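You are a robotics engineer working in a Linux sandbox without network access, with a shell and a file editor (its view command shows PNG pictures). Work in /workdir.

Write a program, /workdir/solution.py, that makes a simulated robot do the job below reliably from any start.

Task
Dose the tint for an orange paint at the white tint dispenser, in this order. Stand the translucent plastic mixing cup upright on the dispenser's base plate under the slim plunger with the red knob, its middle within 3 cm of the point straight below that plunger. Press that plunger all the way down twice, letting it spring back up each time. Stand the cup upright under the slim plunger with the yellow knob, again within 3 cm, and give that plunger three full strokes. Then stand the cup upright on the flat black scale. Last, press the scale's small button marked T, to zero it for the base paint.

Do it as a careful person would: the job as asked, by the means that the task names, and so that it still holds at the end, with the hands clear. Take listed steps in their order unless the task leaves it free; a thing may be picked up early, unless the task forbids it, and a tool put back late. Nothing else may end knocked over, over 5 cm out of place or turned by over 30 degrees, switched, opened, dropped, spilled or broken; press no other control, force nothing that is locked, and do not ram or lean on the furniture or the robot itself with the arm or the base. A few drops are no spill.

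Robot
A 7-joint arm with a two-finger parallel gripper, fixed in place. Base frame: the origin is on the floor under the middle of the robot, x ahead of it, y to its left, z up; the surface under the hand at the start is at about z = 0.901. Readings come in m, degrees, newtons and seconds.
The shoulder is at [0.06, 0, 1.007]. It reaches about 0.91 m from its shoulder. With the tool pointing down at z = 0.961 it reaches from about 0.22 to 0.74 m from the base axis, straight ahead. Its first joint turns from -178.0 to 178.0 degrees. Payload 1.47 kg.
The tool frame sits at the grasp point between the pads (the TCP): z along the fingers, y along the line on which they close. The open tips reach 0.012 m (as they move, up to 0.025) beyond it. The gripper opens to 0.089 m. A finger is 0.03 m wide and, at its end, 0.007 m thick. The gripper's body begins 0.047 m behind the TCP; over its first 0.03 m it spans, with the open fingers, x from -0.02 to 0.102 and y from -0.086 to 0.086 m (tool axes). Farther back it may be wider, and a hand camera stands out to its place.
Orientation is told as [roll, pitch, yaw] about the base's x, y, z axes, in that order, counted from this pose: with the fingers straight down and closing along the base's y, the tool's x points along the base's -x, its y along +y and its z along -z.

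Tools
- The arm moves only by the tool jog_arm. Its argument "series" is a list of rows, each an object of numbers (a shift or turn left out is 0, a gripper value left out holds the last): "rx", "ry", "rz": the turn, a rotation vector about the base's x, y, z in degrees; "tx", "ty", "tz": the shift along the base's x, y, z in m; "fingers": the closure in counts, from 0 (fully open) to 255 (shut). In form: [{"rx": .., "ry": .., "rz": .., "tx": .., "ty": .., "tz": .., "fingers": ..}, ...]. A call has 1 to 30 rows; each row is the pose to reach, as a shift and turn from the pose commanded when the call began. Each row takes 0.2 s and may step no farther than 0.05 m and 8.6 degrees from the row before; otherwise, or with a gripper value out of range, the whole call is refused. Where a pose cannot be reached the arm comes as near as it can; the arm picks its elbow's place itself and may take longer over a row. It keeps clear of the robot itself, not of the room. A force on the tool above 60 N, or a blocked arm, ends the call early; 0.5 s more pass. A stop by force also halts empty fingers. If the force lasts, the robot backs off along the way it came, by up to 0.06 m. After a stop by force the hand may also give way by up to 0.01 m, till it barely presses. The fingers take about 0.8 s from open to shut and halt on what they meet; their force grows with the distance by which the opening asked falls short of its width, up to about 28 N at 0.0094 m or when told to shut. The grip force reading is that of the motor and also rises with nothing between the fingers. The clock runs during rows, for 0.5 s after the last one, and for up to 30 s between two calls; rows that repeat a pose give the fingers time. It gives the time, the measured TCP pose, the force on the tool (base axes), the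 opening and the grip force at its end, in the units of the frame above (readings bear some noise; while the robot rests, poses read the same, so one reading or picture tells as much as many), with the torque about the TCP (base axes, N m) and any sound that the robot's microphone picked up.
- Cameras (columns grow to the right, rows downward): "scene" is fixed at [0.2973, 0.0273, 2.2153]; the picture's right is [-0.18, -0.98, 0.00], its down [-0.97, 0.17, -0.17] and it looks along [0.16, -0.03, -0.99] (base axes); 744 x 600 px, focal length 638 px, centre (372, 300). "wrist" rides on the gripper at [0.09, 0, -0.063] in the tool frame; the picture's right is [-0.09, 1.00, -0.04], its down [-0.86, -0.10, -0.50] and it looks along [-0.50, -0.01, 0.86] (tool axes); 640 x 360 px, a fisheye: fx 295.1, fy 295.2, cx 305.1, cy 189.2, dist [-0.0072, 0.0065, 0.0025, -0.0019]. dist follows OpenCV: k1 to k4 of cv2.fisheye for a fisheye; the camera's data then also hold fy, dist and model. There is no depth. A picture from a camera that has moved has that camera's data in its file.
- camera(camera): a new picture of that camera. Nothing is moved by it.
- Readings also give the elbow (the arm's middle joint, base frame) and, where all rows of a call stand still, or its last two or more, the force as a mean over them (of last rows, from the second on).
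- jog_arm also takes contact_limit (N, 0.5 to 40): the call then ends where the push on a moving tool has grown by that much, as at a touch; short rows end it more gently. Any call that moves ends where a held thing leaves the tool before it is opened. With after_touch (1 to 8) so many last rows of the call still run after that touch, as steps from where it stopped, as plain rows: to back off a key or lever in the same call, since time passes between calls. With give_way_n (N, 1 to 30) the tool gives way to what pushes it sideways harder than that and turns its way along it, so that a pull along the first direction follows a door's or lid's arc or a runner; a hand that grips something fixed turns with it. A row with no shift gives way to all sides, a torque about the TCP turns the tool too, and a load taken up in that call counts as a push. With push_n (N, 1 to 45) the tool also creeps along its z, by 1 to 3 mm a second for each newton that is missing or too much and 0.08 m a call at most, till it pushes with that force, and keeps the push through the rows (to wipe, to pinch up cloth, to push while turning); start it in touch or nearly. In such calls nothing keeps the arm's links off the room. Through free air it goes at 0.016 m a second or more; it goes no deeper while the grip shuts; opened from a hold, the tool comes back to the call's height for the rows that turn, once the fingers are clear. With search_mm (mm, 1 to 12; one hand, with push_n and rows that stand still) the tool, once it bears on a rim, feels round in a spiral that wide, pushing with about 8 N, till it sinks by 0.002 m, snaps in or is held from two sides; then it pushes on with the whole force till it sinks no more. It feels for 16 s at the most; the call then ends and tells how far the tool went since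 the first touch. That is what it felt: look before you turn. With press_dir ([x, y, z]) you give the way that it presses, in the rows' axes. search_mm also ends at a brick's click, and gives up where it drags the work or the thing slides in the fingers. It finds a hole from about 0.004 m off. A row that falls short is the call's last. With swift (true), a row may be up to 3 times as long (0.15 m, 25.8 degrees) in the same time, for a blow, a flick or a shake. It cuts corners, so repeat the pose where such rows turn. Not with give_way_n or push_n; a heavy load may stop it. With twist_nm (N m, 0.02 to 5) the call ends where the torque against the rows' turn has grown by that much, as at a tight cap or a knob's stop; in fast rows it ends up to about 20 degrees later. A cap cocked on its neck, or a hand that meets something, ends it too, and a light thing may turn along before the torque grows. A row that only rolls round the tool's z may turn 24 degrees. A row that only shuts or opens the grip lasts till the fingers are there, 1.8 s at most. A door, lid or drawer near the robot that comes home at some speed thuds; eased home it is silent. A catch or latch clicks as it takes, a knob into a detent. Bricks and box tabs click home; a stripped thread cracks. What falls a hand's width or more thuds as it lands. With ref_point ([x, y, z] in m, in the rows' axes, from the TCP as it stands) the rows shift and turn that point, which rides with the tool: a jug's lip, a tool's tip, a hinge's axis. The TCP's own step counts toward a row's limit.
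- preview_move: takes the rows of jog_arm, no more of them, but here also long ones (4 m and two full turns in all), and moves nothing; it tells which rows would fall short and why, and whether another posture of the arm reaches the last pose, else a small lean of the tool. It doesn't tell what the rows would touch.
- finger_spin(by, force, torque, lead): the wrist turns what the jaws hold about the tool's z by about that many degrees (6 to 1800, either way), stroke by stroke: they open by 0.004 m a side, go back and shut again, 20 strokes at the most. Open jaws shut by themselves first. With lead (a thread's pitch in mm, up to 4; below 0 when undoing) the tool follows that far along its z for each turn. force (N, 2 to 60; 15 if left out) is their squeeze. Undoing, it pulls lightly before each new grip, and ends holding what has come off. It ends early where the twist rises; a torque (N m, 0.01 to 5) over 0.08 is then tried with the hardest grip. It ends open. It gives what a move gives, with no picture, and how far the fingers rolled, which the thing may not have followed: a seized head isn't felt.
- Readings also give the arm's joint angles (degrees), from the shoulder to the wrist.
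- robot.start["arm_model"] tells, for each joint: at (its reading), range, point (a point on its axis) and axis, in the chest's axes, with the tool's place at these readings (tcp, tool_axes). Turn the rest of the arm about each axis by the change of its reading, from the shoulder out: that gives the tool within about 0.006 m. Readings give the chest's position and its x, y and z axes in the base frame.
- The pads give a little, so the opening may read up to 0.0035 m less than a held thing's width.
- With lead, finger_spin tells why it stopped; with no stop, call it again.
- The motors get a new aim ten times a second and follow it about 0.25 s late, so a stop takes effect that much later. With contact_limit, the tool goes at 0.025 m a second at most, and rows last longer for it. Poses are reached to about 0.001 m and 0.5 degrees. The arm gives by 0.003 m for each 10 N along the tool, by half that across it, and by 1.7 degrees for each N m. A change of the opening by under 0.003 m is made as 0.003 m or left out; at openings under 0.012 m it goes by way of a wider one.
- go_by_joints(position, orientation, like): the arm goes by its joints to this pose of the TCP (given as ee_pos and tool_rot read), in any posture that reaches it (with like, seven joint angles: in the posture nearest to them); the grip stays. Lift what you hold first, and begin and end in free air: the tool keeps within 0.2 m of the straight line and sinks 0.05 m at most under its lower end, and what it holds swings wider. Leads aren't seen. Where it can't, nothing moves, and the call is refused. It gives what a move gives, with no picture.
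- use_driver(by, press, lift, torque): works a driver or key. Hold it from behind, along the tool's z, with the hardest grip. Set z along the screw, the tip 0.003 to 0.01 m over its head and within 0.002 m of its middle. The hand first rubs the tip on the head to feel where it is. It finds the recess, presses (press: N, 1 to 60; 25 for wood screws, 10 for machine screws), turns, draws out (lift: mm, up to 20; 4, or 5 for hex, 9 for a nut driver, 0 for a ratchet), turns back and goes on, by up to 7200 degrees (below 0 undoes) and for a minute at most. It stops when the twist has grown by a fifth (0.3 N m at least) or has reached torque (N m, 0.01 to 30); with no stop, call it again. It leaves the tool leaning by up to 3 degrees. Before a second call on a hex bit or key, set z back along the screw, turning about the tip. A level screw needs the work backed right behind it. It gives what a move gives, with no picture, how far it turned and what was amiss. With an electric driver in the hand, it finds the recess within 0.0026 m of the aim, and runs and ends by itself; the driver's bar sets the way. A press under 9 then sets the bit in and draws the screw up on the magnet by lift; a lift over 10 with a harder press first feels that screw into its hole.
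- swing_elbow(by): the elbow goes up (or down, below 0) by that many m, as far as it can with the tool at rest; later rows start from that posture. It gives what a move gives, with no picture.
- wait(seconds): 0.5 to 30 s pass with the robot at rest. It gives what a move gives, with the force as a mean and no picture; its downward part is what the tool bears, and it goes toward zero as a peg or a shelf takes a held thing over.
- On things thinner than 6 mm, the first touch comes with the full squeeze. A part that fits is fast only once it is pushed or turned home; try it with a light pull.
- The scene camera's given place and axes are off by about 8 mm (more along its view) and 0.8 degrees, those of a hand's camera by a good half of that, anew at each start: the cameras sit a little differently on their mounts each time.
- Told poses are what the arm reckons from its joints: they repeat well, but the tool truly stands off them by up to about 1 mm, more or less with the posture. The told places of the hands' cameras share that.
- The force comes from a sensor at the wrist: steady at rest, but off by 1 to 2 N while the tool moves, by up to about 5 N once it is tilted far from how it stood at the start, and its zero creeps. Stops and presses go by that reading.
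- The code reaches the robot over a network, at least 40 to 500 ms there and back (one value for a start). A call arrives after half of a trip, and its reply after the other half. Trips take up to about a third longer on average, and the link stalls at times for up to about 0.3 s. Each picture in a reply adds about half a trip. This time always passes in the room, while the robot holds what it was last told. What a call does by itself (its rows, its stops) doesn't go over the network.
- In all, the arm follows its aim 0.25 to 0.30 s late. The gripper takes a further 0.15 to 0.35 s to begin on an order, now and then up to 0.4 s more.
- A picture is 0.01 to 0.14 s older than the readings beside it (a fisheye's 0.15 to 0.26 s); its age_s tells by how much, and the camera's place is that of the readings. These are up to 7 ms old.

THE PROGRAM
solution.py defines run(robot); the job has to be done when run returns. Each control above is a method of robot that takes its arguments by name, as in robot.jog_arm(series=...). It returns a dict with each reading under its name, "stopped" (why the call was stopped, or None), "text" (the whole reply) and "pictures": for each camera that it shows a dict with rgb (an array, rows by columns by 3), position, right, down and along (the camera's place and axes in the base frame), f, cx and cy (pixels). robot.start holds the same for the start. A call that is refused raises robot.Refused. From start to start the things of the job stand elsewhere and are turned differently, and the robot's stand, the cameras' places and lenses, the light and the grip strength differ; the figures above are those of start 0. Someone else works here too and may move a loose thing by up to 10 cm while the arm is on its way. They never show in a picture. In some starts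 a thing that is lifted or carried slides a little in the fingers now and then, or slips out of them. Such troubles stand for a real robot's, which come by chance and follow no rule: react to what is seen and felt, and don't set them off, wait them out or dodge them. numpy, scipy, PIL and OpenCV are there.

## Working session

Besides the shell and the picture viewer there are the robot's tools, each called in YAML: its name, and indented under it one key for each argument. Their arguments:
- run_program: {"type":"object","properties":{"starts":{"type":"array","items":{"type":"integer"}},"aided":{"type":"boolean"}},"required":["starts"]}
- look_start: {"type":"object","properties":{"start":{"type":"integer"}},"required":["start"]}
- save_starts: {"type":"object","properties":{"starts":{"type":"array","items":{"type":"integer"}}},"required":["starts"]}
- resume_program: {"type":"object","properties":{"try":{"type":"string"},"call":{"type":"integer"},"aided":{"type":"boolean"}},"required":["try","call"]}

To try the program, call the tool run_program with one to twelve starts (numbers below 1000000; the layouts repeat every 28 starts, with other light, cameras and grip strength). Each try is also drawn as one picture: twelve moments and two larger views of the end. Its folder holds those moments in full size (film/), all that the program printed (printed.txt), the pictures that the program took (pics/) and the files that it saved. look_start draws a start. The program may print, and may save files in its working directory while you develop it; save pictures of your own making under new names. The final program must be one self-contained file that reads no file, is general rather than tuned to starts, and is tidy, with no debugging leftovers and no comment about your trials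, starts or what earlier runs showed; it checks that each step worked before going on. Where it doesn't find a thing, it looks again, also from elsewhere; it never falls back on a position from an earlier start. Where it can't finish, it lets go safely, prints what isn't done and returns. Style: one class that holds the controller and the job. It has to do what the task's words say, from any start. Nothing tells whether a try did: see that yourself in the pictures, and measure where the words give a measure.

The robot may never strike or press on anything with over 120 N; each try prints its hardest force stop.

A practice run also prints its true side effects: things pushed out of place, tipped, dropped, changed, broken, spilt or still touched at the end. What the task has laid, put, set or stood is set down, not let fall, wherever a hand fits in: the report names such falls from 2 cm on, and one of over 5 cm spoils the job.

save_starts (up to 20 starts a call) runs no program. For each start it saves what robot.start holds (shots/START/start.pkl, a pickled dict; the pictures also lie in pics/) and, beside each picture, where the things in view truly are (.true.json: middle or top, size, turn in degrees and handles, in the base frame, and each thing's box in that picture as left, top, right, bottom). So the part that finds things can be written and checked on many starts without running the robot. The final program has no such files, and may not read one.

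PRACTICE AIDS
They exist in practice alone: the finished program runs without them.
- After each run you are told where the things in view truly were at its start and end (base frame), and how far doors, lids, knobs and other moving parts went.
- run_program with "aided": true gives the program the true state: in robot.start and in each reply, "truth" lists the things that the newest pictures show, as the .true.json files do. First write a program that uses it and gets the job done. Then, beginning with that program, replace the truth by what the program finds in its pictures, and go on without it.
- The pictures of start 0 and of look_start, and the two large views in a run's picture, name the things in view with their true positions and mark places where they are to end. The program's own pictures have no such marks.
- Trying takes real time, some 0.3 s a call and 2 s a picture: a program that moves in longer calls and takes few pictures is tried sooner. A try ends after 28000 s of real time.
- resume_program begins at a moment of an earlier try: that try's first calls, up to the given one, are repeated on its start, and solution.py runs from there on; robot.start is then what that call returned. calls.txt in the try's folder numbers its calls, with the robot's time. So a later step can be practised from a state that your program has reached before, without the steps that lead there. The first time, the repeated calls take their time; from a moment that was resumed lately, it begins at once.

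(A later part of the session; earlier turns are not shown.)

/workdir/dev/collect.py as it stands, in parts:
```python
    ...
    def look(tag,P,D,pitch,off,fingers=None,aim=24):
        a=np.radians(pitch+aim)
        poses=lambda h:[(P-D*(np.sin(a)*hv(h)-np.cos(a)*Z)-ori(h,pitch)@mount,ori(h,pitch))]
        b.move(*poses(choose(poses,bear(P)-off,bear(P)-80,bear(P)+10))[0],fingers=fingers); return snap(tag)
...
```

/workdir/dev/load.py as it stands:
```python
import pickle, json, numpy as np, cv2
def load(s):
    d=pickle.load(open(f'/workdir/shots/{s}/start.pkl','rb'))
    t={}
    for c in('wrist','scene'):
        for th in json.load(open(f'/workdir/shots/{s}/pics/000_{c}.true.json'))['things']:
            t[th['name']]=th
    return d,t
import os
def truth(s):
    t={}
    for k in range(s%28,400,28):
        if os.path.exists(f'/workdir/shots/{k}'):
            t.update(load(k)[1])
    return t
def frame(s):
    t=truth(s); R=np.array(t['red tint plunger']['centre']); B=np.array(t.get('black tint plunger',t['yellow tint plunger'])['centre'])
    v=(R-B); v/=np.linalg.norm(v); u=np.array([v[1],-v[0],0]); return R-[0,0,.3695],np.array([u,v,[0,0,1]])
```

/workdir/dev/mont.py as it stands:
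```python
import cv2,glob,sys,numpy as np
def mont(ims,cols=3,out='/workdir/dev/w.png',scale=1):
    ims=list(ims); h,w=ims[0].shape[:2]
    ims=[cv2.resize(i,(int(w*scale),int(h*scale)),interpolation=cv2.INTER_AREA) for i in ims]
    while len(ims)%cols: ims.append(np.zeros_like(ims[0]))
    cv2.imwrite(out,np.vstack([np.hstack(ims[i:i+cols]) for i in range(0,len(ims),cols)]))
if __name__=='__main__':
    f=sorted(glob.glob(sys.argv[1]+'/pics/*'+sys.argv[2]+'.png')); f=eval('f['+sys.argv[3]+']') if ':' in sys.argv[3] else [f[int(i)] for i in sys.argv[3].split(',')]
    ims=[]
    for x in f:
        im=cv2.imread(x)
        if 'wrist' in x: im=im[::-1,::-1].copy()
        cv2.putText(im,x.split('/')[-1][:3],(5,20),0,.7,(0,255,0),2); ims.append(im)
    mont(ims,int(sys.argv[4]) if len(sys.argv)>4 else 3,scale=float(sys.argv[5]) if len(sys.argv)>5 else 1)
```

Create /workdir/solution.py:
```python
"""Dose red and yellow tint into the mixing cup, stand the cup on the scale and zero the scale.

Lengths are in metres, angles in degrees and forces in newtons; points are in the base frame.
The hand leans forward and pinches the cup's wall, so that it fits under the dispenser's shelf.
"""
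import itertools

import cv2
import numpy as np
from scipy.spatial.transform import Rotation

RECIPE = {"red": 2, "yellow": 3}
HUES = {"red": 2, "yellow": 45}
UP = np.array([0.0, 0.0, 1.0])

# The robot. Points on the hand are in the tool frame.
FINGERS_DOWN = np.diag([-1.0, 1.0, -1.0])
OPEN_TIPS = np.array([[0.011, 0.05, 0.012], [0.011, -0.05, 0.012]])
PRESSING_EDGE = np.array([0.015, 0.0, 0.024])
WRIST_TO_TCP = 0.247
SHOULDER = np.array([0.06, 0.0, 1.007])
MAST = np.array([-0.09, 0.163])
HALF_OPEN, SHUT = 130, 255
LEAST_HOLDING_GAP = 0.003
HARDEST_PRESS = 47
LONGEST_LAG = 0.039  # a tool that trails its aim by more counts as blocked

# The shapes of the things; heights count from the bench.
ROUGH_BENCH_Z = 0.90
KNOB_RADIUS, KNOB_THICKNESS, KNOB_HEIGHT, STROKE = 0.02, 0.014, 0.38, 0.016
PLATE_HEIGHT, SCALE_HEIGHT, BUTTON_HEIGHT = 0.012, 0.018, 0.0205
CUP_HEIGHT, CUP_BASE_RADIUS, CUP_RIM_RADIUS = 0.11, 0.039, 0.051
DISPLAY_SIZE = np.array([0.061, 0.025])
DISPLAY_TO_BUTTON, DISPLAY_TO_PAN = 0.055, 0.104

LEAST_CUP_SCORE = 0.45
PLACING_TOLERANCE = 0.018
LOW_LEAN, STEEP_LEAN = 50, 30
NEAR_STANDOFF, SHELF_STANDOFF = 0.08, 0.15


# Geometry

def length(vectors):
    return np.linalg.norm(vectors, axis=-1)


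def unit(vectors):
    return vectors / np.maximum(length(vectors), 1e-12)[..., None]


def level(heading):
    """The horizontal unit vector of each heading."""
    angle = np.radians(heading)
    return np.stack([np.cos(angle), np.sin(angle), np.zeros_like(angle)], -1)


def heading_of(vector):
    return np.degrees(np.arctan2(vector[1], vector[0]))


def bearing(point):
    return heading_of(point - SHOULDER)


def grid(*ranges):
    return np.stack(np.meshgrid(*ranges, indexing="ij"), -1)


def turned(rotation_vector):
    return Rotation.from_rotvec(rotation_vector, degrees=True).as_matrix()


def turn_between(axes, new_axes):
    return Rotation.from_matrix(new_axes @ axes.T).as_rotvec(degrees=True)


def tool_axes(heading, lean):
    """Fingers leaning from straight down toward a heading, with the camera underneath."""
    return turned(heading * UP) @ turned([0, -lean, 0]) @ FINGERS_DOWN


def crossing(points, directions):
    """The point nearest to all the lines through the points."""
    across = np.eye(3) - np.array([np.outer(way, way) for way in directions])
    return np.linalg.pinv(across.sum(0)) @ np.einsum("nij,nj->i", across, points)


def roomy(position, axes):
    """Whether the arm is neither folded up, nor stretched out, nor close to the robot's mast."""
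    arm = position - WRIST_TO_TCP * axes[:, 2] - SHOULDER
    reach = np.hypot(arm @ axes[:, 2], length(np.cross(arm, axes[:, 2])) - 0.076)
    mast, arm = MAST - SHOULDER[:2], arm[:2]
    nearest = np.clip(mast @ arm / (arm @ arm), 0, 1) * arm
    return 0.2 < reach < 0.62 and length(nearest - mast) > 0.1 and length(arm - mast) > 0.14


def jog_row(shift, turn):
    return dict(zip(("tx", "ty", "tz", "rx", "ry", "rz"), map(float, [*shift, *turn])))


# Cameras

def make_view(picture):
    return {
        "rgb": picture["rgb"],
        "eye": np.array(picture["position"], float),
        "axes": np.array([picture["right"], picture["down"], picture["along"]], float),
        "focal": np.array([picture["f"], picture.get("fy", picture["f"])], float),
        "centre": np.array([picture["cx"], picture["cy"]], float),
        "fisheye": [*picture["dist"][::-1], 1] if picture.get("model") == "fisheye" else None,
    }


def project(view, points):
    """The pixels at which points are seen."""
    local = (points - view["eye"]) @ view["axes"].T
    angle = np.arctan2(length(local[..., :2]), local[..., 2])
    radius = angle * np.polyval(view["fisheye"], angle ** 2) if view["fisheye"] else np.tan(angle)
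    return unit(local[..., :2]) * radius[..., None] * view["focal"] + view["centre"]


def sight(view, pixels):
    """The directions in which pixels look."""
    offset = (pixels - view["centre"]) / view["focal"]
    radius = length(offset)[..., None]
    angle = np.arctan(radius)
    if view["fisheye"]:
        for _ in range(8):
            angle = radius / np.polyval(view["fisheye"], angle ** 2)
    return np.concatenate([unit(offset) * np.sin(angle), np.cos(angle)], -1) @ view["axes"]


def sample(image, pixels):
    return cv2.remap(image, pixels.astype(np.float32), None, cv2.INTER_LINEAR)


def blur(image, sigma):
    return cv2.GaussianBlur(image.astype(np.float32), (0, 0), sigma)


def mount_error(views, position, axes):
    """How far the hand camera sits from its told place (tool frame), judged by the open fingers.

    The fingers are what stays dark in all the views; the pose is that of the last view.
    """
    view = views[-1]
    brightest = np.max([each["rgb"].max(-1) for each in views], 0)
    tips, rays = position + OPEN_TIPS @ axes.T, []
    for expected in project(view, tips).round().astype(int):
        corner = np.maximum(expected - 45, 0)
        window = brightest[corner[1]:expected[1] + 45, corner[0]:expected[0] + 45]
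        dark = (window <= np.percentile(window, [3, 45]).mean()).astype(np.uint8)
        _, labels, stats, _ = cv2.connectedComponentsWithStats(dark)
        finger = labels == 1 + stats[1:, cv2.CC_STAT_AREA].argmax()
        ways = sight(view, np.argwhere(finger)[:, ::-1] + corner)
        outward = np.arctan2(ways @ axes[:, 0], ways @ axes[:, 2]) * view["focal"][0]
        rays.append(unit(ways[outward > outward.max() - 1.8].mean(0)))
    eye = crossing(tips, rays)
    if length(eye - view["eye"]) > 0.02 or length(np.cross(tips - eye, rays)).max() > 0.002:
        return None
    return (eye - view["eye"]) @ axes


# Seeing the knobs

def patch_shape(contour):
    """The middle and the second moments of a patch of pixels."""
    m = cv2.moments(contour)
    return (np.array([m["m10"], m["m01"]]) / m["m00"],
            np.array([[m["mu20"], m["mu11"]], [m["mu11"], m["mu02"]]]) / m["m00"])


def colour_patches(view, colour):
    """The shapes of the convex patches of a colour, at several degrees of saturation."""
    hue, saturation, value = cv2.split(cv2.cvtColor(blur(view["rgb"], 0.7), cv2.COLOR_RGB2HSV))
    tinted = (abs((hue - HUES[colour] + 180) % 360 - 180) < 21) & (value > 25)
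    patches = []
    for least in np.arange(0.35, 0.9, 0.1):
        mask = (tinted & (saturation > least)).astype(np.uint8)
        mask = cv2.morphologyEx(mask, cv2.MORPH_OPEN, np.ones((3, 3)))
        for contour in cv2.findContours(mask, cv2.RETR_LIST, cv2.CHAIN_APPROX_NONE)[0]:
            area = -cv2.contourArea(contour, oriented=True)
            if area > max(60, 0.87 * cv2.contourArea(cv2.convexHull(contour))):
                patches.append(patch_shape(contour))
    return patches


def knob_misfit(view, middle, patch):
    """How much a patch differs in size, shape and place from a knob with that middle."""
    ring = KNOB_RADIUS * level(np.arange(0, 360, 15.0)) + KNOB_THICKNESS / 2 * UP
    pixels = project(view, middle + np.concatenate([ring, -ring]))
    centre, moments = patch_shape(cv2.convexHull(pixels.astype(np.float32)))
    stretch = np.log(np.linalg.eigvals(np.linalg.solve(moments, patch[1])).real) / 2
    return length(stretch) + 0.3 * length(centre - patch[0]) / np.sqrt(np.trace(moments))


def best_knob(candidates):
    """The top of the best of the (misfit, middle) candidates, or None if none is a knob."""
    misfit, middle = min(candidates, key=lambda each: each[0], default=(np.inf, None))
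    return middle + KNOB_THICKNESS / 2 * UP if misfit < 0.3 else None


def knob_from_above(view, colour):
    """A knob's rough place from one steep view, going by the height at which knobs stand."""
    candidates = []
    for patch in colour_patches(view, colour):
        way = sight(view, patch[0])
        height = ROUGH_BENCH_Z + KNOB_HEIGHT - KNOB_THICKNESS / 2
        middle = view["eye"] + way * (height - view["eye"][2]) / way[2]
        if 0.4 < length(middle - SHOULDER) < 0.9:
            candidates.append((knob_misfit(view, middle, patch), middle))
    return best_knob(candidates)


def knob_from_two_views(views, colour):
    candidates = []
    for patches in itertools.product(*[colour_patches(view, colour) for view in views]):
        seen = list(zip(views, patches))
        middle = crossing([view["eye"] for view in views],
                          [sight(view, patch[0]) for view, patch in seen])
        if abs(middle[2] - ROUGH_BENCH_Z - KNOB_HEIGHT) < 0.04 and length(middle - SHOULDER) < 0.9:
            candidates.append((max(knob_misfit(view, middle, patch) for view, patch in seen),
                               middle))
    return best_knob(candidates)


def knob_near(view, colour, top):
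    """A knob's top, corrected across the line of sight from where it is expected."""
    candidates = []
    for patch in colour_patches(view, colour):
        way = sight(view, patch[0])
        middle = view["eye"] + way * length((top - view["eye"])[:2]) / length(way[:2])
        if length(middle - top) < 0.03:
            candidates.append((knob_misfit(view, middle, patch), middle))
    return best_knob(candidates)


# Seeing the cup

def edges_and_tones(rgb):
    """Edge directions (as doubled angles, faint edges counting nearly in full) and log colours."""
    red, green, blue = cv2.split(np.log(rgb.astype(np.float32) + 25))
    light = (red + green + blue) / 3
    edges, energy = 0, 0
    for channel in (blur(light, 0.8), 5 * blur(green - red, 1.8), 1.3 * blur(green - blue, 1.8)):
        down, right = np.gradient(channel)
        edges = edges + np.dstack([down ** 2 - right ** 2, -2 * down * right])
        energy = energy + down ** 2 + right ** 2
    grain = 2.5 * np.percentile(energy, 15) + 1e-7
    tones = np.dstack([light - np.percentile(light, 90), green - red, green - blue])
    return edges / (energy + grain)[..., None], blur(tones, 1.5)


def cup_scores(view, edges, tones, poses, size):
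    """How well cups at the poses (middle, then the axis' x and y) fit the picture, up to 1.

    Rim, base and both flanks have to lie along edges, and the inside has to be pale and even.
    """
    axis = unit(np.c_[poses[:, 3:], np.ones(len(poses))])
    foot = poses[:, :3] - size * CUP_HEIGHT / 2 * axis
    to_eye = view["eye"] - foot
    side = unit(np.cross(axis, to_eye))
    front = np.cross(side, axis)
    flare = CUP_RIM_RADIUS - CUP_BASE_RADIUS
    rise, distance = (to_eye * axis).sum(1), (to_eye * front).sum(1) + 1e-6
    radius_at_eye = size * CUP_BASE_RADIUS + flare * rise / CUP_HEIGHT
    flank = np.arccos(np.clip(radius_at_eye / distance, 0, 0.99))[:, None]

    def wall_pixels(angle, share):
        angle, share = np.asarray(angle)[..., None], np.asarray(share)[..., None]
        outward = np.cos(angle) * front[:, None] + np.sin(angle) * side[:, None]
        offset = (CUP_BASE_RADIUS + flare * share) * outward + CUP_HEIGHT * share * axis[:, None]
        return project(view, foot[:, None] + size * offset)

    def support(line):
        x, y = np.moveaxis(unit(np.diff(line, axis=1)), -1, 0)
        found = sample(edges, (line[:, 1:] + line[:, :-1]) / 2)
        return np.maximum((found[..., 0] * (x * x - y * y) + found[..., 1] * 2 * x * y).mean(1), 0)

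    upward = np.linspace(0.03, 0.93, 11)
    parts = np.array([support(wall_pixels(np.linspace(0, 2 * np.pi, 29), 1.014)),
                      support(wall_pixels(flank * np.linspace(-1, 1, 9), 0.018)),
                      support(wall_pixels(flank, upward)),
                      support(wall_pixels(-flank, upward))])
    outline = np.exp([0.35, 0.11, 0.27, 0.27] @ np.log(parts + 0.1)) - 0.1
    oblique = np.clip((distance / length(to_eye) - 0.2) / 0.15, 0, 1)

    around = np.linspace(-0.8, 0.8, 5)
    spots = np.concatenate([grid(around, [0.3, 0.5, 0.7, 0.9]), grid(around + np.pi, [0.9])], 1)
    inside = sample(tones, wall_pixels(*spots.reshape(-1, 2).T))
    usual = np.median(inside, 1)
    patchy = np.maximum(abs(inside - usual[:, None]).mean(1) - [0.1, 0.025, 0.03], 0) @ [2, 4, 4]
    dark = np.maximum(-0.25 - usual[:, 0], 0)
    return outline * oblique - patchy - dark - 0.3 * length(poses[:, 3:])


def fit_cup(view, feet, size):
    """The (foot, axis) of the cup that stands near one of the supposed feet, or None."""
    edges, tones = edges_and_tones(view["rgb"])
    coarse, fine = blur(edges, 2.5), blur(edges, 0.8)
    poses = np.c_[feet + size * CUP_HEIGHT / 2 * UP, np.zeros((len(feet), 2))]
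    scores = cup_scores(view, coarse, tones, poses, size)
    random = np.random.default_rng(0)
    fits = []
    for _ in range(5):
        elite = poses[[scores.argmax()]]
        scores[length(poses - elite) < 0.02] = -np.inf
        spread = np.diag([0.007, 0.007, 0.006, 0.08, 0.08]) ** 2
        for field in [coarse] * 4 + [fine] * 5:
            trials = random.multivariate_normal(elite.mean(0), spread, 500)
            elite = trials[cup_scores(view, field, tones, trials, size).argsort()[-30:]]
            spread = 0.2 * spread + 1.3 * np.cov(elite.T)
        fits.append(elite.mean(0))
    scores = cup_scores(view, fine, tones, np.array(fits), size)
    if scores.max() < LEAST_CUP_SCORE:
        return None
    best = fits[scores.argmax()]
    axis = unit(np.r_[best[3:], 1])
    return best[:3] - size * CUP_HEIGHT / 2 * axis, axis


# Seeing the scale

def scale_panel(view, around):
    """The middles of the scale's display and T button, looked for level with a point, or None.

    They show as a light oblong on black, with a small light mark in line with it.
    """
    pixel = 0.001
    span = np.arange(-0.25, 0.25, pixel)
    plan = sample(view["rgb"][..., 1].copy(), project(view, around + grid(span, span, [0])[:, :, 0]))
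    best, least_misfit = None, 0.3
    for threshold in np.percentile(view["rgb"][..., 1], 90) * np.arange(0.3, 0.75, 0.1):
        light = (plan.T > threshold).astype(np.uint8)
        oblongs, marks = [], []
        for contour in cv2.findContours(light, cv2.RETR_LIST, cv2.CHAIN_APPROX_NONE)[0]:
            corners = cv2.boxPoints(cv2.minAreaRect(contour)) * pixel + span[0] + around[:2]
            sides = np.array(sorted(np.diff(corners[:3], axis=0), key=length, reverse=True))
            extent = length(sides) + pixel
            filled = -cv2.contourArea(contour, oriented=True) * pixel ** 2 / extent.prod()
            if filled > 0.75 and extent[0] > 0.03:
                oblongs.append((corners.mean(0), unit(sides[0]), length(extent / DISPLAY_SIZE - 1)))
            elif filled > 0 and 0.005 < extent[1] and extent[0] < 0.018:
                marks.append(contour[:, 0].mean(0) * pixel + span[0] + around[:2])
        for (middle, along, misfit), mark in itertools.product(oblongs, marks):
            right = along * np.sign((mark - middle) @ along)
            misfit += length(mark - middle - DISPLAY_TO_BUTTON * right) / 0.04
            if misfit < least_misfit:
                button = middle + right * ((mark - middle) @ right)
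                best, least_misfit = (np.r_[middle, around[2]], np.r_[button, around[2]]), misfit
    return best


def reads_zero(view, display, button):
    """Whether the text in the display is as short as "0 g", where a weight takes more digits."""
    right = unit(button - display)
    spots = grid(np.linspace(-0.44, 0.44, 89), np.linspace(-0.3, 0.3, 25)) * DISPLAY_SIZE
    points = display + spots @ [right, np.cross(UP, right)]
    face = sample(view["rgb"][..., 1].copy(), project(view, points))
    inked = spots[(face <= np.percentile(face, [2, 80]).mean()).any(1), 0, 0]
    return np.ptp(inked) < 0.56 * DISPLAY_SIZE[0]


def black_around(view, foot):
    """Whether the surface shows black on both sides of a cup's foot, as on the scale."""
    away = level(heading_of(foot - view["eye"]))
    spots = grid([-0.055, 0.055], np.linspace(0, 0.02, 9)) @ [np.cross(UP, away), away]
    green = view["rgb"][..., 1].copy()
    shade = np.median(sample(green, project(view, foot + spots)), 1)
    return shade.max() < 0.35 * np.percentile(green, 90)


class TintJob:
    """The arm's controller and the job. A step that cannot be done raises RuntimeError."""

    def __init__(self, robot):
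        self.robot = robot
        self.note(robot.start)
        self.mount = (make_view(robot.start["pictures"]["wrist"])["eye"] - self.position) @ self.axes
        self.mount_fix = np.zeros(3)
        self.knobs = {}      # the top of each knob
        self.origin = None   # the point of the bench below the red knob
        self.face = None     # the heading into the dispenser
        self.cup = None      # where the cup's foot was last
        self.cup_size = 1.0
        self.at_cup = False  # whether a finger may be inside the cup

    # The job

    def run(self):
        steps = [("find the dispenser", self.survey), ("find the cup", self.measure_cup)]
        steps += [(f"dose the {colour} tint", lambda colour=colour: self.dose(colour))
                  for colour in RECIPE]
        steps += [("stand the cup on the scale", self.weigh), ("zero the scale", self.tare)]
        for done, (name, step) in enumerate(steps):
            try:
                step()
            except (RuntimeError, self.robot.Refused) as trouble:
                print(f"Stopped: {trouble}. Not done: {', '.join(s[0] for s in steps[done:])}.")
                self.let_go()
                return
            print(f"Done: {name}.")

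    def survey(self):
        """Locate the knobs, and with them the dispenser and the height of the bench."""
        all_views = [make_view(self.robot.start["pictures"]["wrist"])]
        for attempt, sweep in enumerate((10, 45, -30, 25, -10)):
            scene = make_view(self.robot.camera(camera="scene")["pictures"]["scene"])
            glimpsed = {colour: knob_from_above(scene, colour) for colour in RECIPE}
            if attempt % 2 or not self.set_dispenser(glimpsed):
                self.face = sweep
                self.origin = np.r_[(SHOULDER + 0.52 * level(sweep))[:2], ROUGH_BENCH_Z]
            target = self.on_bench(0, -0.06, KNOB_HEIGHT)
            views = [self.look_at(target, 0.3, 45, 20), self.look_at(target, 0.25, 52, 55)]
            all_views += views + [self.look_at(self.on_bench(-0.2, -0.08, 0.06), 0.36, 12, 25)]
            error = mount_error(all_views, self.position, self.axes)
            if error is None:
                continue
            self.mount_fix = self.mount_fix + error
            for view in views:
                view["eye"] += view["tool"] @ error
            if self.set_dispenser({colour: knob_from_two_views(views, colour) for colour in RECIPE}):
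                return
        raise RuntimeError("the dispenser's knobs were not found")

    def measure_cup(self):
        """Find the cup, and tell its size from where the line of sight meets the bench."""
        self.find_cup()
        foot, _ = self.find_cup()
        eye = self.position + self.axes @ (self.mount + self.mount_fix)
        self.cup_size = np.clip((eye[2] - self.surface(foot)) / (eye[2] - foot[2]), 0.92, 1.08)

    def dose(self, colour):
        """Stand the cup under a plunger and give the plunger its strokes."""
        spot = np.r_[self.knobs[colour][:2], self.origin[2] + PLATE_HEIGHT]
        for _ in range(8):
            cup = self.find_cup()
            if self.stands_at(cup, spot):
                print(f"The cup stands {1000 * length((cup[0] - spot)[:2]):.0f} mm "
                      f"from the point below the {colour} plunger.")
                self.pump(colour)
                return
            if self.bring_cup(cup, spot - 0.005 * level(self.face)):
                self.let_go()
        raise RuntimeError(f"the cup could not be stood under the {colour} plunger")

    def weigh(self):
        """Stand the cup in the middle of the scale's pan."""
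        display = None
        for _ in range(8):
            display, button = self.find_scale(display)
            pan = display + DISPLAY_TO_PAN * np.cross(UP, unit(button - display))
            cup = self.find_cup()
            if self.stands_at(cup, pan):
                return
            if self.bring_cup(cup, pan):
                if not black_around(self.picture(), pan):
                    print("The scale is not under the cup: taking the cup back.")
                    self.carry(cup[0], self.plan_pinch(cup[0], UP, LOW_LEAN, 0)[1])
                self.let_go()
        raise RuntimeError("the cup could not be stood on the scale")

    def tare(self):
        """Press the button T, and see that the display goes to zero."""
        button = self.cup - DISPLAY_TO_PAN * level(self.face)
        for _ in range(4):
            _, button = self.find_scale(button)
            top = np.r_[button[:2], self.origin[2] + BUTTON_HEIGHT]

            def poses(heading):
                axes = tool_axes(heading, 12)
                return [(top + lift * UP - axes @ PRESSING_EDGE, axes) for lift in (0.15, 0.05, 0)]

            plan = self.reachable(poses, top, bearing(top) - 35)
            if plan is None:
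                raise RuntimeError("the button T is out of reach")
            high, low, (contact, axes) = plan
            self.move(*high, fingers=SHUT)
            self.move(*low)
            panel = scale_panel(self.picture(), button)
            if panel is not None and length(panel[1] - button) < 0.01:
                self.push_button(contact + panel[1] - button, axes)
            self.move(*high)
            self.note(self.robot.wait(seconds=3))
            view = self.picture()
            panel = scale_panel(view, button)
            if panel is not None and reads_zero(view, *panel):
                return
        raise RuntimeError("the scale does not read zero")

    # Pressing

    def pump(self, colour):
        """Give a plunger its full strokes with the shut fingertips."""
        top = self.knobs[colour]
        axes = tool_axes(np.clip(self.face - 42, bearing(top) - 36, bearing(top) - 20), LOW_LEAN)
        edge, inward = axes @ PRESSING_EDGE, level(self.face)
        self.move(top - edge + 0.03 * UP - 0.11 * inward, axes, fingers=SHUT)
        self.move(top - edge + 0.025 * UP, axes)
        self.lower_elbow()
        self.move(top - edge + 0.012 * UP, axes)
        seen = knob_near(self.picture(), colour, top)
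        top = top if seen is None else seen
        for _ in range(RECIPE[colour]):
            self.move(top - edge + 0.012 * UP, axes)
            depth = self.stroke(top[2] - edge[2])
            self.move(top - edge + 0.012 * UP, axes)
            print(f"The {colour} plunger went down {1000 * depth:.1f} mm.")
            if not STROKE - 0.003 < depth < STROKE + 0.008:
                raise RuntimeError(f"the {colour} plunger did not make a full stroke")
            if not self.sprung_back(colour, top):
                raise RuntimeError(f"the {colour} plunger stays down")
        self.move(top - edge + 0.03 * UP - 0.14 * inward, axes)

    def lower_elbow(self):
        """Swing the elbow out to the side, where the arm gives less under a downward push."""
        for _ in range(3):
            wrist = self.position + self.axes @ [0.06, 0, -WRIST_TO_TCP]
            line, elbow = unit(wrist - SHOULDER), self.reading["elbow"] - SHOULDER
            sideways = unit(np.cross(line, UP))
            if abs(elbow @ sideways) > 0.9 * (elbow @ np.cross(sideways, line)):
                return
            self.note(self.robot.swing_elbow(by=-0.02))

    def stroke(self, contact_z):
        """Push down till the plunger yields no more, come up again and tell how deep it went."""
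        start_z, aim_z, step = self.position[2], contact_z - STROKE - 0.002, 0.004
        going = self.shift((aim_z - start_z) * UP, step=0.006)
        depth = contact_z - self.position[2]
        while (going and depth < STROKE + 0.008 and self.reading["force"][2] < HARDEST_PRESS
               and self.position[2] - aim_z + step < LONGEST_LAG):
            going = self.shift(-step * UP)
            aim_z -= step
            before, depth = depth, max(depth, contact_z - self.position[2])
            if depth - before < 0.0006 and depth > STROKE - 0.003:
                break
        self.shift((start_z - (aim_z if going else self.position[2])) * UP, step=0.01)
        return depth

    def sprung_back(self, colour, top):
        """Whether the knob is, within a few seconds, no longer seen below its resting height."""
        for _ in range(5):
            seen = knob_near(self.picture(), colour, top)
            if seen is None or seen[2] > top[2] - 0.003:
                return True
            self.note(self.robot.wait(seconds=1))
        return False

    def push_button(self, contact, axes):
        """Push till the button clicks and then firmly home, and lift off it."""
        self.move(contact + 0.008 * UP, axes, step=0.015)
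        self.move(contact + 0.008 * UP, axes)
        rest, enough, pushed = self.reading["force"][2], HARDEST_PRESS - 5, 0.011
        going = self.shift(-pushed * UP, step=0.003)
        while going and pushed < 0.04:
            force = self.reading["force"][2] - rest
            if "click" in str(self.reading.get("heard")):
                enough = min(enough, 2.5 * force + 3)
            if force > max(enough, 6):
                break
            going = self.shift(-0.003 * UP)
            pushed += 0.003
        self.shift((pushed + 0.01) * UP, step=0.01)

    # Handling the cup

    def stands_at(self, cup, spot):
        foot, axis = cup
        return length((foot - spot)[:2]) < PLACING_TOLERANCE and length(axis[:2]) < 0.12

    def bring_cup(self, cup, goal):
        """Pick the cup up and hold it just over a goal. If that fails, the hand ends free of it."""
        for swerve in (0, -20, 20):
            lean = LOW_LEAN
            pinch = self.plan_pinch(*cup, lean, swerve)
            if pinch is None:
                lean, goal = STEEP_LEAN, self.on_bench(-0.06, -0.08, PLATE_HEIGHT)
                pinch = self.plan_pinch(*cup, lean, swerve)
            release = self.plan_pinch(goal, UP, lean, 0)
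            if pinch is None or release is None:
                raise RuntimeError("the cup or its place is out of reach")
            position = self.close_in(cup[0], *pinch)
            if position is None:
                print("The cup is no longer where it was seen.")
                return False
            self.at_cup = True
            if self.move(position, pinch[1], contact_limit=4) or length(self.position - position) < 0.004:
                self.shift(fingers=SHUT)
                if self.holding() and self.carry(goal, release[1]):
                    return True
                print("The cup is not firmly in the fingers.")
                self.let_go()
                return False
            print("The fingers met something on their way to the cup.")
            self.let_go()
        return False

    def plan_pinch(self, foot, axis, lean, swerve):
        """A reachable pose with the fingers astride the right-hand wall of a cup, or None."""
        tilt = turned(np.degrees(np.cross(UP, axis)))

        def poses(heading):
            axes = tilt @ turned(5 * level(heading)) @ tool_axes(heading, lean)
            position = foot + tilt @ ((self.cup_size * CUP_HEIGHT - 0.009) * UP
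                                      + (self.cup_size * CUP_RIM_RADIUS - 0.007) * level(heading - 93))
            return [(position - self.standoff(foot) * axes[:, 2], axes), (position, axes)]

        # Coming in from the left keeps the hand's body clear of the shelf; farther left is a wall.
        beside = (foot - self.origin) @ level(self.face + 90) > 0.1 and not self.near_shelf(foot)
        wish = bearing(foot) - 38 if beside else self.face - 48
        plan = self.reachable(poses, foot, np.clip(wish, bearing(foot) - 68, bearing(foot) - 30) + swerve)
        return plan and plan[-1]

    def close_in(self, foot, position, axes):
        """Draw near a pinch, looking at the cup on the way; the corrected pinch, or None."""
        for standoff in sorted({self.standoff(foot), NEAR_STANDOFF}, reverse=True):
            self.move(position - standoff * axes[:, 2], axes, fingers=HALF_OPEN)
            cup = self.cup_near(foot)
            if cup is None or length(cup[0] - foot) > 0.015:
                self.move(position - self.standoff(foot) * axes[:, 2], axes)
                return None
            position, foot = position + cup[0] - foot, cup[0]
        self.cup = foot
        self.move(position - NEAR_STANDOFF * axes[:, 2], axes)
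        return position

    def carry(self, goal, axes):
        """Carry the cup low to just over a goal, seeing after each leg how it sits in the hand."""
        start, start_axes, turn = self.cup, self.axes, turn_between(self.axes, axes)
        gripped = in_hand = (start - self.position) @ self.axes
        height = max(start[2], goal[2]) + 0.013
        legs = int(length(goal - start) / 0.15) + 1
        for share in np.linspace(0, 1, legs + 1):
            foot = np.r_[(start + share * (goal - start))[:2], height]
            leg_axes = turned(share * turn) @ start_axes
            arrived = self.move(foot - leg_axes @ in_hand, leg_axes, step=0.02 if share else 0.01)
            self.cup = self.position + self.axes @ in_hand
            if not (arrived and self.holding()):
                return False
            cup = self.cup_near(self.cup)
            if cup is not None:
                self.cup = cup[0]
                in_hand = (self.cup - self.position) @ self.axes
            sag = (self.axes @ (gripped - in_hand))[2]
            if sag > 0.01 and share < 1 and self.near_shelf(goal):
                return False
        self.cup = goal + 0.008 * UP
        return self.move(self.cup - axes @ in_hand, axes, step=0.01)

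    def let_go(self):
        """Lower the cup, if it is held, till it stands; open the fingers and draw them out."""
        if not self.at_cup:
            return
        if self.holding():
            self.shift(-0.06 * UP, step=0.003, contact_limit=3)
        self.shift(fingers=HALF_OPEN)
        self.shift(-self.standoff(self.cup) * self.axes[:, 2], step=0.02)
        self.at_cup = False

    def holding(self):
        return LEAST_HOLDING_GAP < self.reading["finger_gap"] < 0.03

    # Finding things

    def set_dispenser(self, knobs):
        """Adopt the knobs' places, if they make sense as neighbours on the dispenser."""
        red, yellow = knobs["red"], knobs["yellow"]
        if red is None or yellow is None:
            return False
        if not 0.08 < length(red - yellow) < 0.4 or abs(red[2] - yellow[2]) > 0.008:
            return False
        inward = np.cross(red - yellow, UP)
        self.knobs = knobs
        self.face = heading_of(inward * np.sign(inward @ (red - SHOULDER)))
        self.origin = np.r_[red[:2], (red[2] + yellow[2]) / 2 - KNOB_HEIGHT]
        return True

    def on_bench(self, inward, left, height):
        return self.origin + inward * level(self.face) + left * level(self.face + 90) + height * UP

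    def surface(self, points):
        """The z of the bench at points, or of the dispenser's plate, which has a ramp in front."""
        inward = (points - self.origin) @ level(self.face)
        left = (points - self.origin) @ level(self.face + 90)
        return self.origin[2] + PLATE_HEIGHT * (left < 0.07) * np.clip((inward + 0.14) / 0.07, 0, 1)

    def near_shelf(self, point):
        return (point - self.origin) @ level(self.face) > -0.11

    def standoff(self, foot):
        """How far behind a pinch, along the fingers, the hand is free to turn and rise."""
        return SHELF_STANDOFF if self.near_shelf(foot) else NEAR_STANDOFF

    def views_of(self, expected, lefts):
        """Views of where a thing is expected, then of the bench's stretches, from varying sides."""
        for lean, skew in ((0, 35), (10, 60), (20, 20)):
            if expected is not None:
                yield self.look_at(expected, 0.26, 22 + lean / 2, skew)
            for left in lefts:
                yield self.look_at(self.on_bench(-0.2, left, 0.06), 0.36, 10 + lean, skew)

    def find_cup(self):
        spots = grid(np.arange(-0.32, 0.11, 0.006), np.arange(-0.5, 0.4, 0.006)).reshape(-1, 2)
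        feet = self.on_bench(spots[:, :1], spots[:, 1:], 0)
        feet[:, 2] = self.surface(feet)
        expected = None
        if self.cup is not None:
            feet = np.concatenate([feet, self.feet_near(self.cup)])
            expected = self.cup + CUP_HEIGHT / 2 * UP
        for view in self.views_of(expected, (-0.08, 0.18, -0.3)):
            cup = fit_cup(view, feet, self.cup_size)
            if cup is not None:
                self.cup = cup[0]
                return cup
        raise RuntimeError("no upright cup was found")

    def feet_near(self, foot):
        span = np.arange(-0.024, 0.025, 0.004)
        return foot + grid(span, span, span[1:-3]).reshape(-1, 3)

    def cup_near(self, foot):
        return fit_cup(self.picture(), self.feet_near(foot), self.cup_size)

    def find_scale(self, expected):
        """The middles of the scale's display and T button."""
        top = self.origin[2] + SCALE_HEIGHT
        for view in self.views_of(expected, (0.2, -0.05, -0.3)):
            ahead = view["eye"] + 0.15 * level(heading_of(view["axes"][2]))
            panel = scale_panel(view, np.r_[ahead[:2], top])
            if panel is not None:
                return panel
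        raise RuntimeError("the scale's display and button were not found")

    def look_at(self, point, distance, lean, skew):
        """A picture of a point, with the hand headed about skew degrees to the right of it."""
        def poses(heading):
            axes = tool_axes(heading, lean)
            position = point - distance * tool_axes(heading, lean + 23)[:, 2] - axes @ self.mount
            too_deep = max((position - self.origin) @ level(self.face) + 0.16, 0)
            too_low = max(self.origin[2] + 0.2 - position[2], 0)
            return [(position - too_deep * level(self.face) + too_low * UP, axes)]

        plan = self.reachable(poses, point, bearing(point) - skew)
        if plan is not None:
            self.move(*plan[0], fingers=0)
        return self.picture()

    def picture(self):
        self.shift()
        view = make_view(self.robot.camera(camera="wrist")["pictures"]["wrist"])
        view["eye"] += self.axes @ self.mount_fix
        view["tool"] = self.axes
        return view

    # Moving

    def note(self, reading):
        self.reading = reading
        self.position = np.array(reading["ee_pos"], float)
        turn = Rotation.from_euler("xyz", reading["tool_rot"], degrees=True)
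        self.axes = turn.as_matrix() @ FINGERS_DOWN

    def reachable(self, poses_for, point, wish):
        """The poses of the heading nearest to the wish at which the arm reaches them, or None."""
        for heading in sorted(bearing(point) - np.arange(0, 84, 3), key=lambda h: abs(h - wish)):
            poses = poses_for(heading)
            if all(roomy(*pose) for pose in poses):
                rows = [jog_row(position - self.position, turn_between(self.axes, axes))
                        for position, axes in poses]
                if "fall short" not in self.robot.preview_move(series=rows)["text"]:
                    return poses
        return None

    def move(self, position, axes, **options):
        return self.shift(position - self.position, turn_between(self.axes, axes), **options)

    def shift(self, offset=0 * UP, turn=0 * UP, step=0.03, fingers=None, **limits):
        """Shift and turn the hand's aim along a straight line; tell whether it went all the way."""
        count = int(max(length(offset) / step, length(turn) / 6)) + 1
        grip = {} if fingers is None else {"fingers": fingers}
        for sent in range(0, count, 30):
            shares = np.arange(1, min(30, count - sent) + 1) / count
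            rows = [{**jog_row(share * offset, share * turn), **grip} for share in shares]
            self.note(self.robot.jog_arm(series=rows, **limits))
            if self.reading["stopped"] or "out of reach" in self.reading["text"]:
                return False
        return True


def run(robot):
    TintJob(robot).run()
```

```text
Existing file was successfully overwritten at /workdir/solution.py
```

```bash
cd /workdir/dev && cat > o1.py <<'E'
import sys; sys.path.insert(0,'/workdir'); sys.dont_write_bytecode=True
from solution import *; import solution as S, pickle, time
from load import load
np.set_printoptions(precision=1,suppress=True,linewidth=200)
C=pickle.load(open('cache.pkl','rb'))
bk=S.best_knob; LAST=[]
def bk2(c): LAST[:]=c; return bk(c)
S.best_knob=bk2
E=[];M=[];F=[]
for s in range(40):
    d,t=load(s); v=make_view(d['pictures']['scene'])
    for c in RECIPE:
        k=knob_from_above(v,c); T=np.array(t[c+' tint plunger']['handles'][0]); E.append(length(k-T)*1e3 if k is not None else 999)
        M.append(min([m for m,p in LAST if length(p-T)<.05]+[9])); F.append(min([m for m,p in LAST if length(p-T)>.05]+[9]))
print('scene',np.sort(E)[-5:],np.sort(M)[-5:]*100,np.sort(F)[:5]*100)
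for r,(L,red,A) in C.items():
    T=L[12]['truth']; out=[]; t0=time.time()
    for c in RECIPE:
        top=np.array(T[c+' tint plunger']['handles'][0]); k=knob_from_two_views([L[2]['v'],L[3]['v']],c); out+=[(k-top)*1e3,round(min(m for m,p in LAST),2)]
        e=[e for e in L if e['tag']=='above'][c=='yellow']; out+=[(knob_near(e['v'],c,k)-top)*1e3,round(min(m for m,p in LAST),2)]
    print(r,*out,'%.1fs'%(time.time()-t0))
    out=[]
    for e in L:
        if e['cam']=='wrist' and e['tag'] in('strip','scale','tare','tared'):
            v=e['v']; ah=v['eye']+.15*level(heading_of(v['axes'][2])); p=scale_panel(v,np.r_[ah[:2],red[2]+.018]); t=np.array(L[-1]['truth']['paint scale tare button']['handles'][0])
            out.append(e['tag'][:2]+(':-' if p is None else ':%.1f/%.0f%s'%(length((p[1]-t)[:2])*1e3,1e3*length(p[0]+.104*np.cross(UP,unit(p[1]-p[0]))-L[-1]['truth']['paint scale pan']['top']),'z' if reads_zero(v,*p) else 'W')))
    print('    ',*out,[bool(black_around(e['v'],e['foot']-.009*UP)) for e in L if e['tag'] in('held2','held3')][-3:])
E
python3 o1.py
```

```text
scene [ 28.6  28.8  29.4  31.3 444.8] [ 8.6  9.3  9.5 10.1 14. ] [ 8.6 13.1 13.4 13.8 14.2]Traceback (most recent call last):
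  File "/workdir/dev/o1.py", line 19, in <module>
    top=np.array(T[c+' tint plunger']['handles'][0]); k=knob_from_two_views([L[2]['v'],L[3]['v']],c); out+=[(k-top)*1e3,round(min(m for m,p in LAST),2)]
                                                        ~~~~~~~~~~~~~~~~~~~^^^^^^^^^^^^^^^^^^^^^^^^^
  File "/workdir/solution.py", line 221, in knob_from_two_views
    [sight(view, patch[0]) for view, patch in seen])
     ~~~~~^^^^^^^^^^^^^^^^
  File "/workdir/solution.py", line 128, in sight
    if view["fisheye"]:
       ~~~~^^^^^^^^^^^
KeyError: 'fisheye'
```

```bash
cd /workdir/dev && cat > o2.py <<'E'
import sys; sys.path.insert(0,'/workdir'); sys.dont_write_bytecode=True
from solution import *; import solution as S, pickle, time
np.set_printoptions(precision=2,suppress=True,linewidth=200)
C=pickle.load(open('cache.pkl','rb'))
cs=S.cup_scores; LAST=[0]
def cs2(*a): s=cs(*a); LAST[0]=s.max(); return s
S.cup_scores=cs2
rng=np.random.default_rng(1); R={}; t0=time.time(); n=0
for r,(L,red,A) in C.items():
    J=TintJob.__new__(TintJob); J.origin=red; J.face=heading_of(A[0])
    spots=grid(np.arange(-0.32,0.11,0.006),np.arange(-0.5,0.4,0.006)).reshape(-1,2); feet=J.on_bench(spots[:,:1],spots[:,1:],0); feet[:,2]=J.surface(feet)
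    for i,e in enumerate(L):
        if e['cam']!='wrist': continue
        v=e['v']; f=e['foot']; jobs=[]
        if e['tag'] in('strip','near','cupcheck'):
            jobs.append((e['tag'],v,feet,UP))
            if e['tag']!='strip':
                Q=turned(14*level(rng.uniform(0,360))); jobs.append(('tilt',{**v,'eye':f+Q@(v['eye']-f),'axes':v['axes']@Q.T},feet,Q@UP))
            if i%2: jobs.append(('absent',v,feet[length(feet-f)>.12],UP))
        elif e['tag'] in('pre','held1','held3'): jobs.append((e['tag'],v,J.feet_near(f+rng.normal(size=3)*.004),UP))
        for tag,v,G,ax in jobs:
            c=fit_cup(v,G,1.); n+=1
            R.setdefault(tag,[]).append([LAST[0]]+([np.nan]*3 if c is None else [length((c[0]-f)[:2])*1e3,(c[0]-f)[2]*1e3,np.degrees(length(c[1]-ax))]))
for t,x in R.items():
    x=np.array(x); print(t,len(x),'miss',np.isnan(x[:,1]).sum(),'score',np.percentile(x[:,0],[0,10,50,100]),'xy',np.nanpercentile(x[:,1],[50,90,100]),'z',np.nanpercentile(x[:,2],[0,50,100]),'tilt',np.nanpercentile(x[:,3],[50,90,100]))
print((time.time()-t0)/n)
E
python3 o2.py 2>&1 | grep -v Warn
```

```text
Traceback (most recent call last):
  File "/workdir/dev/o2.py", line 22, in <module>
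    c=fit_cup(v,G,1.); n+=1
  File "/workdir/solution.py", line 303, in fit_cup
    scores = cup_scores(view, coarse, tones, poses, size)
  File "/workdir/dev/o2.py", line 6, in cs2
    def cs2(*a): s=cs(*a); LAST[0]=s.max(); return s
                   ~~^^^^
  File "/workdir/solution.py", line 282, in cup_scores
    parts = np.array([support(wall_pixels(np.linspace(0, 2 * np.pi, 29), 1.014)),
                              ~~~~~~~~~~~^^^^^^^^^^^^^^^^^^^^^^^^^^^^^^^^^^^^^^
  File "/workdir/solution.py", line 274, in wall_pixels
    return project(view, foot[:, None] + size * offset)
  File "/workdir/solution.py", line 119, in project
    radius = angle * np.polyval(view["fisheye"], angle ** 2) if view["fisheye"] else np.tan(angle)
                                                                ~~~~^^^^^^^^^^^
KeyError: 'fisheye'
```

```bash
cd /workdir/dev && python3 - <<'E'
import pickle
C=pickle.load(open('cache.pkl','rb'))
for L,_,_ in C.values():
    for e in L: e['v']['fisheye']=None if e['v']['dist'] is None else [*e['v']['dist'][::-1],1]
pickle.dump(C,open('cache.pkl','wb'))
s=open('o1.py').read()
s=s.replace("print('scene'","""        if F[-1]<.35:
            from load import frame; o,A=frame(s); print(s,c,round(F[-1],2),(A@(min([x for x in LAST if length(x[1]-T)>.05],key=lambda x:x[0])[1]-o))*100)
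print('scene'""")
open('o1.py','w').write(s)
E
python3 o1.py; python3 o2.py 2>&1 | grep -v Warn
```

```text
0 yellow 0.19 [-26.3 -49.3  37.2]
1 yellow 0.17 [11.3 22.1 37.3]
2 yellow 0.2 [-37.6  11.9  38.1]
3 yellow 0.23 [-26.5 -46.5  36.9]
5 yellow 0.14 [-25.8 -18.3  36.6]
6 red 0.21 [ 9.7  6.2 36.7]
6 yellow 0.33 [  1.7 -37.8  36.7]
7 red 0.15 [ 4.9 23.5 37.6]
8 yellow 0.13 [ 6.8 31.9 38.2]
10 red 0.27 [ 7.  21.  36.6]
11 yellow 0.34 [ 6.7 20.6 36.9]
12 yellow 0.14 [-26.4 -37.9  36.5]
13 yellow 0.3 [  0.2 -36.5  38.1]
14 red 0.24 [ 5.5 24.2 36.9]
15 red 0.16 [-28.2 -56.4  36.5]
15 yellow 0.2 [ -5.3 -33.1  36.5]
16 yellow 0.24 [-25.1 -46.7  37.9]
17 yellow 0.25 [ 7.5 24.9 36.6]
18 yellow 0.31 [ 9.9  5.  36.7]
19 yellow 0.32 [-35.2 -48.9  37.7]
21 yellow 0.16 [-26.2 -46.1  38.2]
22 yellow 0.13 [-24.8 -38.4  38.2]
23 yellow 0.27 [-24.7 -48.1  37.4]
24 yellow 0.16 [-15.2 -30.3  37.7]
25 yellow 0.24 [-22.1 -26.2  38. ]
26 yellow 0.19 [-25.7 -47.5  37.5]
28 yellow 0.09 [-12.1 -39.7  37.2]
29 yellow 0.28 [ 5.9 21.2 37.3]
30 yellow 0.23 [-27.2 -52.8  38.1]
31 yellow 0.16 [-25.7 -44.   36.9]
36 red 0.25 [-26.3  66.8  38.2]
38 yellow 0.33 [-5.4 30.1 36.6]
scene [ 28.6  28.8  29.4  31.3 444.8] [ 8.6  9.3  9.5 10.1 14. ] [ 8.6 13.1 13.4 13.8 14.2]
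013_start104 [0.3 1.2 1.1] 0.04 [-0.   1.5 -0. ] 0.07 [3.4 0.9 0.3] 0.08 [2.9 1.9 0.1] 0.06 0.2s
     st:4.3/4z st:- st:- sc:3.7/4z sc:2.9/3z ta:4.1/4W ta:3.2/3W ta:2.7/3W ta:4.4/5W ta:3.4/3z [False, False, True]
013_start122 [ 2.2  1.6 -0.9] 0.08 [ 2.   0.3 -1.1] 0.09 [ 7.  -2.1 -1.4] 0.07 [ 7.  -2.2 -2.2] 0.08 0.2s
     st:2.1/1z st:- st:- sc:4.1/5z sc:1.5/2z ta:3.5/3W ta:2.1/2W ta:2.9/2W ta:3.6/4W ta:3.6/4z [False, False, True]
013_start125 [ 3.3 -1.4 -1.1] 0.08 [ 2.7 -0.1 -0.8] 0.07 [ 1.1 -3.6 -1.4] 0.09 [ 0.6 -0.3 -0.5] 0.05 0.3s
     st:3.3/4z st:0.9/3z st:- sc:2.3/3z sc:3.5/3z ta:1.4/3W ta:2.2/3W ta:1.3/2W ta:1.1/2W ta:1.1/2z [False, False, True]
013_start162 [ 2.8 -1.5 -1.2] 0.07 [ 2.2 -1.9 -2.3] 0.08 [ 1.8 -2.9 -1.3] 0.04 [ 1.9 -2.8 -2.1] 0.06 0.2s
     st:2.7/3z st:2.7/3z st:- sc:3.0/2z sc:2.3/3z ta:3.9/3W ta:2.6/3W ta:2.9/2W ta:4.2/3W ta:2.9/2z [False, False, True]
013_start186 [ 1.1 -1.7 -1.2] 0.09 [ 0.4  0.2 -0.5] 0.09 [-2.5 -1.7 -0.5] 0.08 [-2.6 -0.7 -0. ] 0.07 0.1s
     st:0.6/1z st:- st:- sc:1.4/1z sc:3.2/2z ta:1.2/1W ta:2.9/1W ta:2.8/3W ta:2.5/3W ta:1.2/1z [False, False, True]
013_start35 [-4.1 -2.9  1.3] 0.06 [-3.2 -3.6  0.6] 0.11 [-0.3  1.4  0.4] 0.06 [ 0.8  0.  -0.7] 0.12 0.3s
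     st:2.9/3z st:2.1/2z st:- sc:4.1/6z sc:3.7/3z ta:4.4/6W ta:2.8/3W ta:4.1/5W ta:4.4/5W ta:2.9/3z [False, False, True]
013_start36 [ 4.8  0.3 -2.4] 0.11 [ 4.4  1.4 -0.7] 0.07 [ 1.9 -0.9 -0.8] 0.1 [ 1.7  1.  -0.5] 0.05 0.2s
     st:1.4/1z st:- st:- sc:2.1/2z sc:3.7/2z ta:2.3/2W ta:2.8/1W ta:2.6/3W ta:3.4/4W ta:2.5/2z [False, False, True]
013_start59 [-2.9 -0.2  2. ] 0.06 [-2.1  0.3  0.6] 0.08 [-0.6 -2.7  1.4] 0.05 [ 0.7 -2.  -0.3] 0.06 0.2s
     st:3.8/4z st:- st:- sc:3.5/3z sc:4.3/4z ta:4.7/4W ta:3.3/3W ta:4.2/3W ta:4.1/3z ta:3.7/3z [False, False, True]
013_start61 [ 1.3  1.2 -0.5] 0.05 [ 1.6  0.3 -1.5] 0.06 [ 1.6  1.1 -0.2] 0.06 [ 1.6  0.9 -1.7] 0.05 0.2s
     st:1.8/3z st:- st:- sc:2.7/4z sc:2.5/2z ta:2.4/3W ta:2.2/2W ta:0.9/2W ta:3.2/4W ta:1.4/2z [False, False, True]
013_start85 [-2.1  1.6  1.2] 0.09 [-2.2  0.3  0.1] 0.12 [ 2.7 -1.  -0.9] 0.1 [ 2.8 -0.8 -1.3] 0.07 0.2s
     st:3.1/3z st:- st:- sc:2.9/3z sc:2.9/3z ta:3.8/4W ta:2.4/3W ta:3.0/3W ta:3.6/4z ta:3.4/4z [False, False, True]
strip 30 miss 0 score [0.54 0.66 0.76 0.88] xy [  3.74   6.77 174.84] z [-4.99  1.36 32.65] tilt [0.96 3.41 4.04]
absent 40 miss 35 score [0.12 0.24 0.38 0.55] xy [157.87 235.1  256.41] z [-23.55   9.77  33.44] tilt [ 4.35 16.5  20.57]
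near 20 miss 0 score [0.69 0.7  0.77 0.85] xy [2.62 4.01 4.07] z [-0.53  0.85  2.38] tilt [0.76 2.87 3.14]
tilt 40 miss 0 score [0.52 0.58 0.67 0.79] xy [ 3.06  6.35 10.94] z [-3.15  1.33  5.57] tilt [3.29 4.74 5.95]
pre 51 miss 0 score [0.54 0.6  0.69 0.84] xy [ 3.18  8.05 11.66] z [-2.17 -0.15 10.01] tilt [0.77 3.05 5.13]
held1 30 miss 0 score [0.56 0.59 0.65 0.78] xy [1.84 3.7  7.56] z [-2.63  0.43  1.99] tilt [0.89 1.76 4.46]
held3 30 miss 0 score [0.5  0.57 0.67 0.79] xy [1.72 2.9  3.45] z [-0.99  0.35  1.56] tilt [1.01 1.63 2.32]
cupcheck 20 miss 0 score [0.56 0.61 0.69 0.81] xy [2.23 5.8  8.35] z [1.37 2.91 5.51] tilt [3.43 4.4  6.07]
0.493260283123031
```

```bash
cd /workdir/dev && cat >> mont.py <<'E'
def drawcup(S,v,c,col=(255,0,0),im=None):
    im=v['rgb'].copy() if im is None else im; Q=S.turned(np.degrees(np.cross(S.UP,c[1])))
    for r,h in((.039,0),(.051,.111)):
        for p in S.project(v,c[0]+(r*S.level(np.arange(0,360,10.))+h*S.UP)@Q.T): cv2.circle(im,tuple(p.round().astype(int)),1,col,-1)
    return im
E
python3 - <<'E'
s=open('o2.py').read()
s=s.replace("n+=1\n","n+=1\n            if c is not None and length(c[0]-f)>.0095: print(r,i,tag,round(LAST[0],2),(c[0]-f)*1e3); IM.append(drawcup(S,v,c)[::-1,::-1,::-1].copy())\n").replace("rng=np","from mont import *; IM=[]\nrng=np")+"mont(IM[:12],3,scale=.8)\n"
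open('o2.py','w').write(s)
E
python3 o2.py 2>&1 | grep -v Warn | head -14
```

```text
013_start122 7 strip 0.66 [ 7.75 -3.41 -4.99]
013_start122 9 absent 0.55 [ -48.43 -150.26   27.1 ]
013_start125 13 absent 0.49 [  50.38 -103.93    9.77]
013_start125 31 absent 0.45 [ -78.97 -243.95  -10.03]
013_start162 13 absent 0.48 [-150.52 -136.4   -23.55]
013_start186 10 strip 0.54 [ 123.21 -124.06   32.65]
013_start35 9 absent 0.53 [ 88.64 -92.98  33.44]
013_start35 37 pre 0.74 [10.29  0.07 -2.15]
013_start59 31 tilt 0.62 [  0.77 -10.91  -3.15]
013_start85 24 pre 0.69 [ 9.88 -6.18 -2.16]
013_start85 37 pre 0.66 [ 8.79 -6.41 -2.17]
013_start85 38 pre 0.61 [-2.04  1.97 10.01]
strip 30 miss 0 score [0.54 0.66 0.76 0.88] xy [  3.74   6.77 174.84] z [-4.99  1.36 32.65] tilt [0.96 3.41 4.04]
absent 40 miss 35 score [0.12 0.24 0.38 0.55] xy [157.87 235.1  256.41] z [-23.55   9.77  33.44] tilt [ 4.35 16.5  20.57]
```

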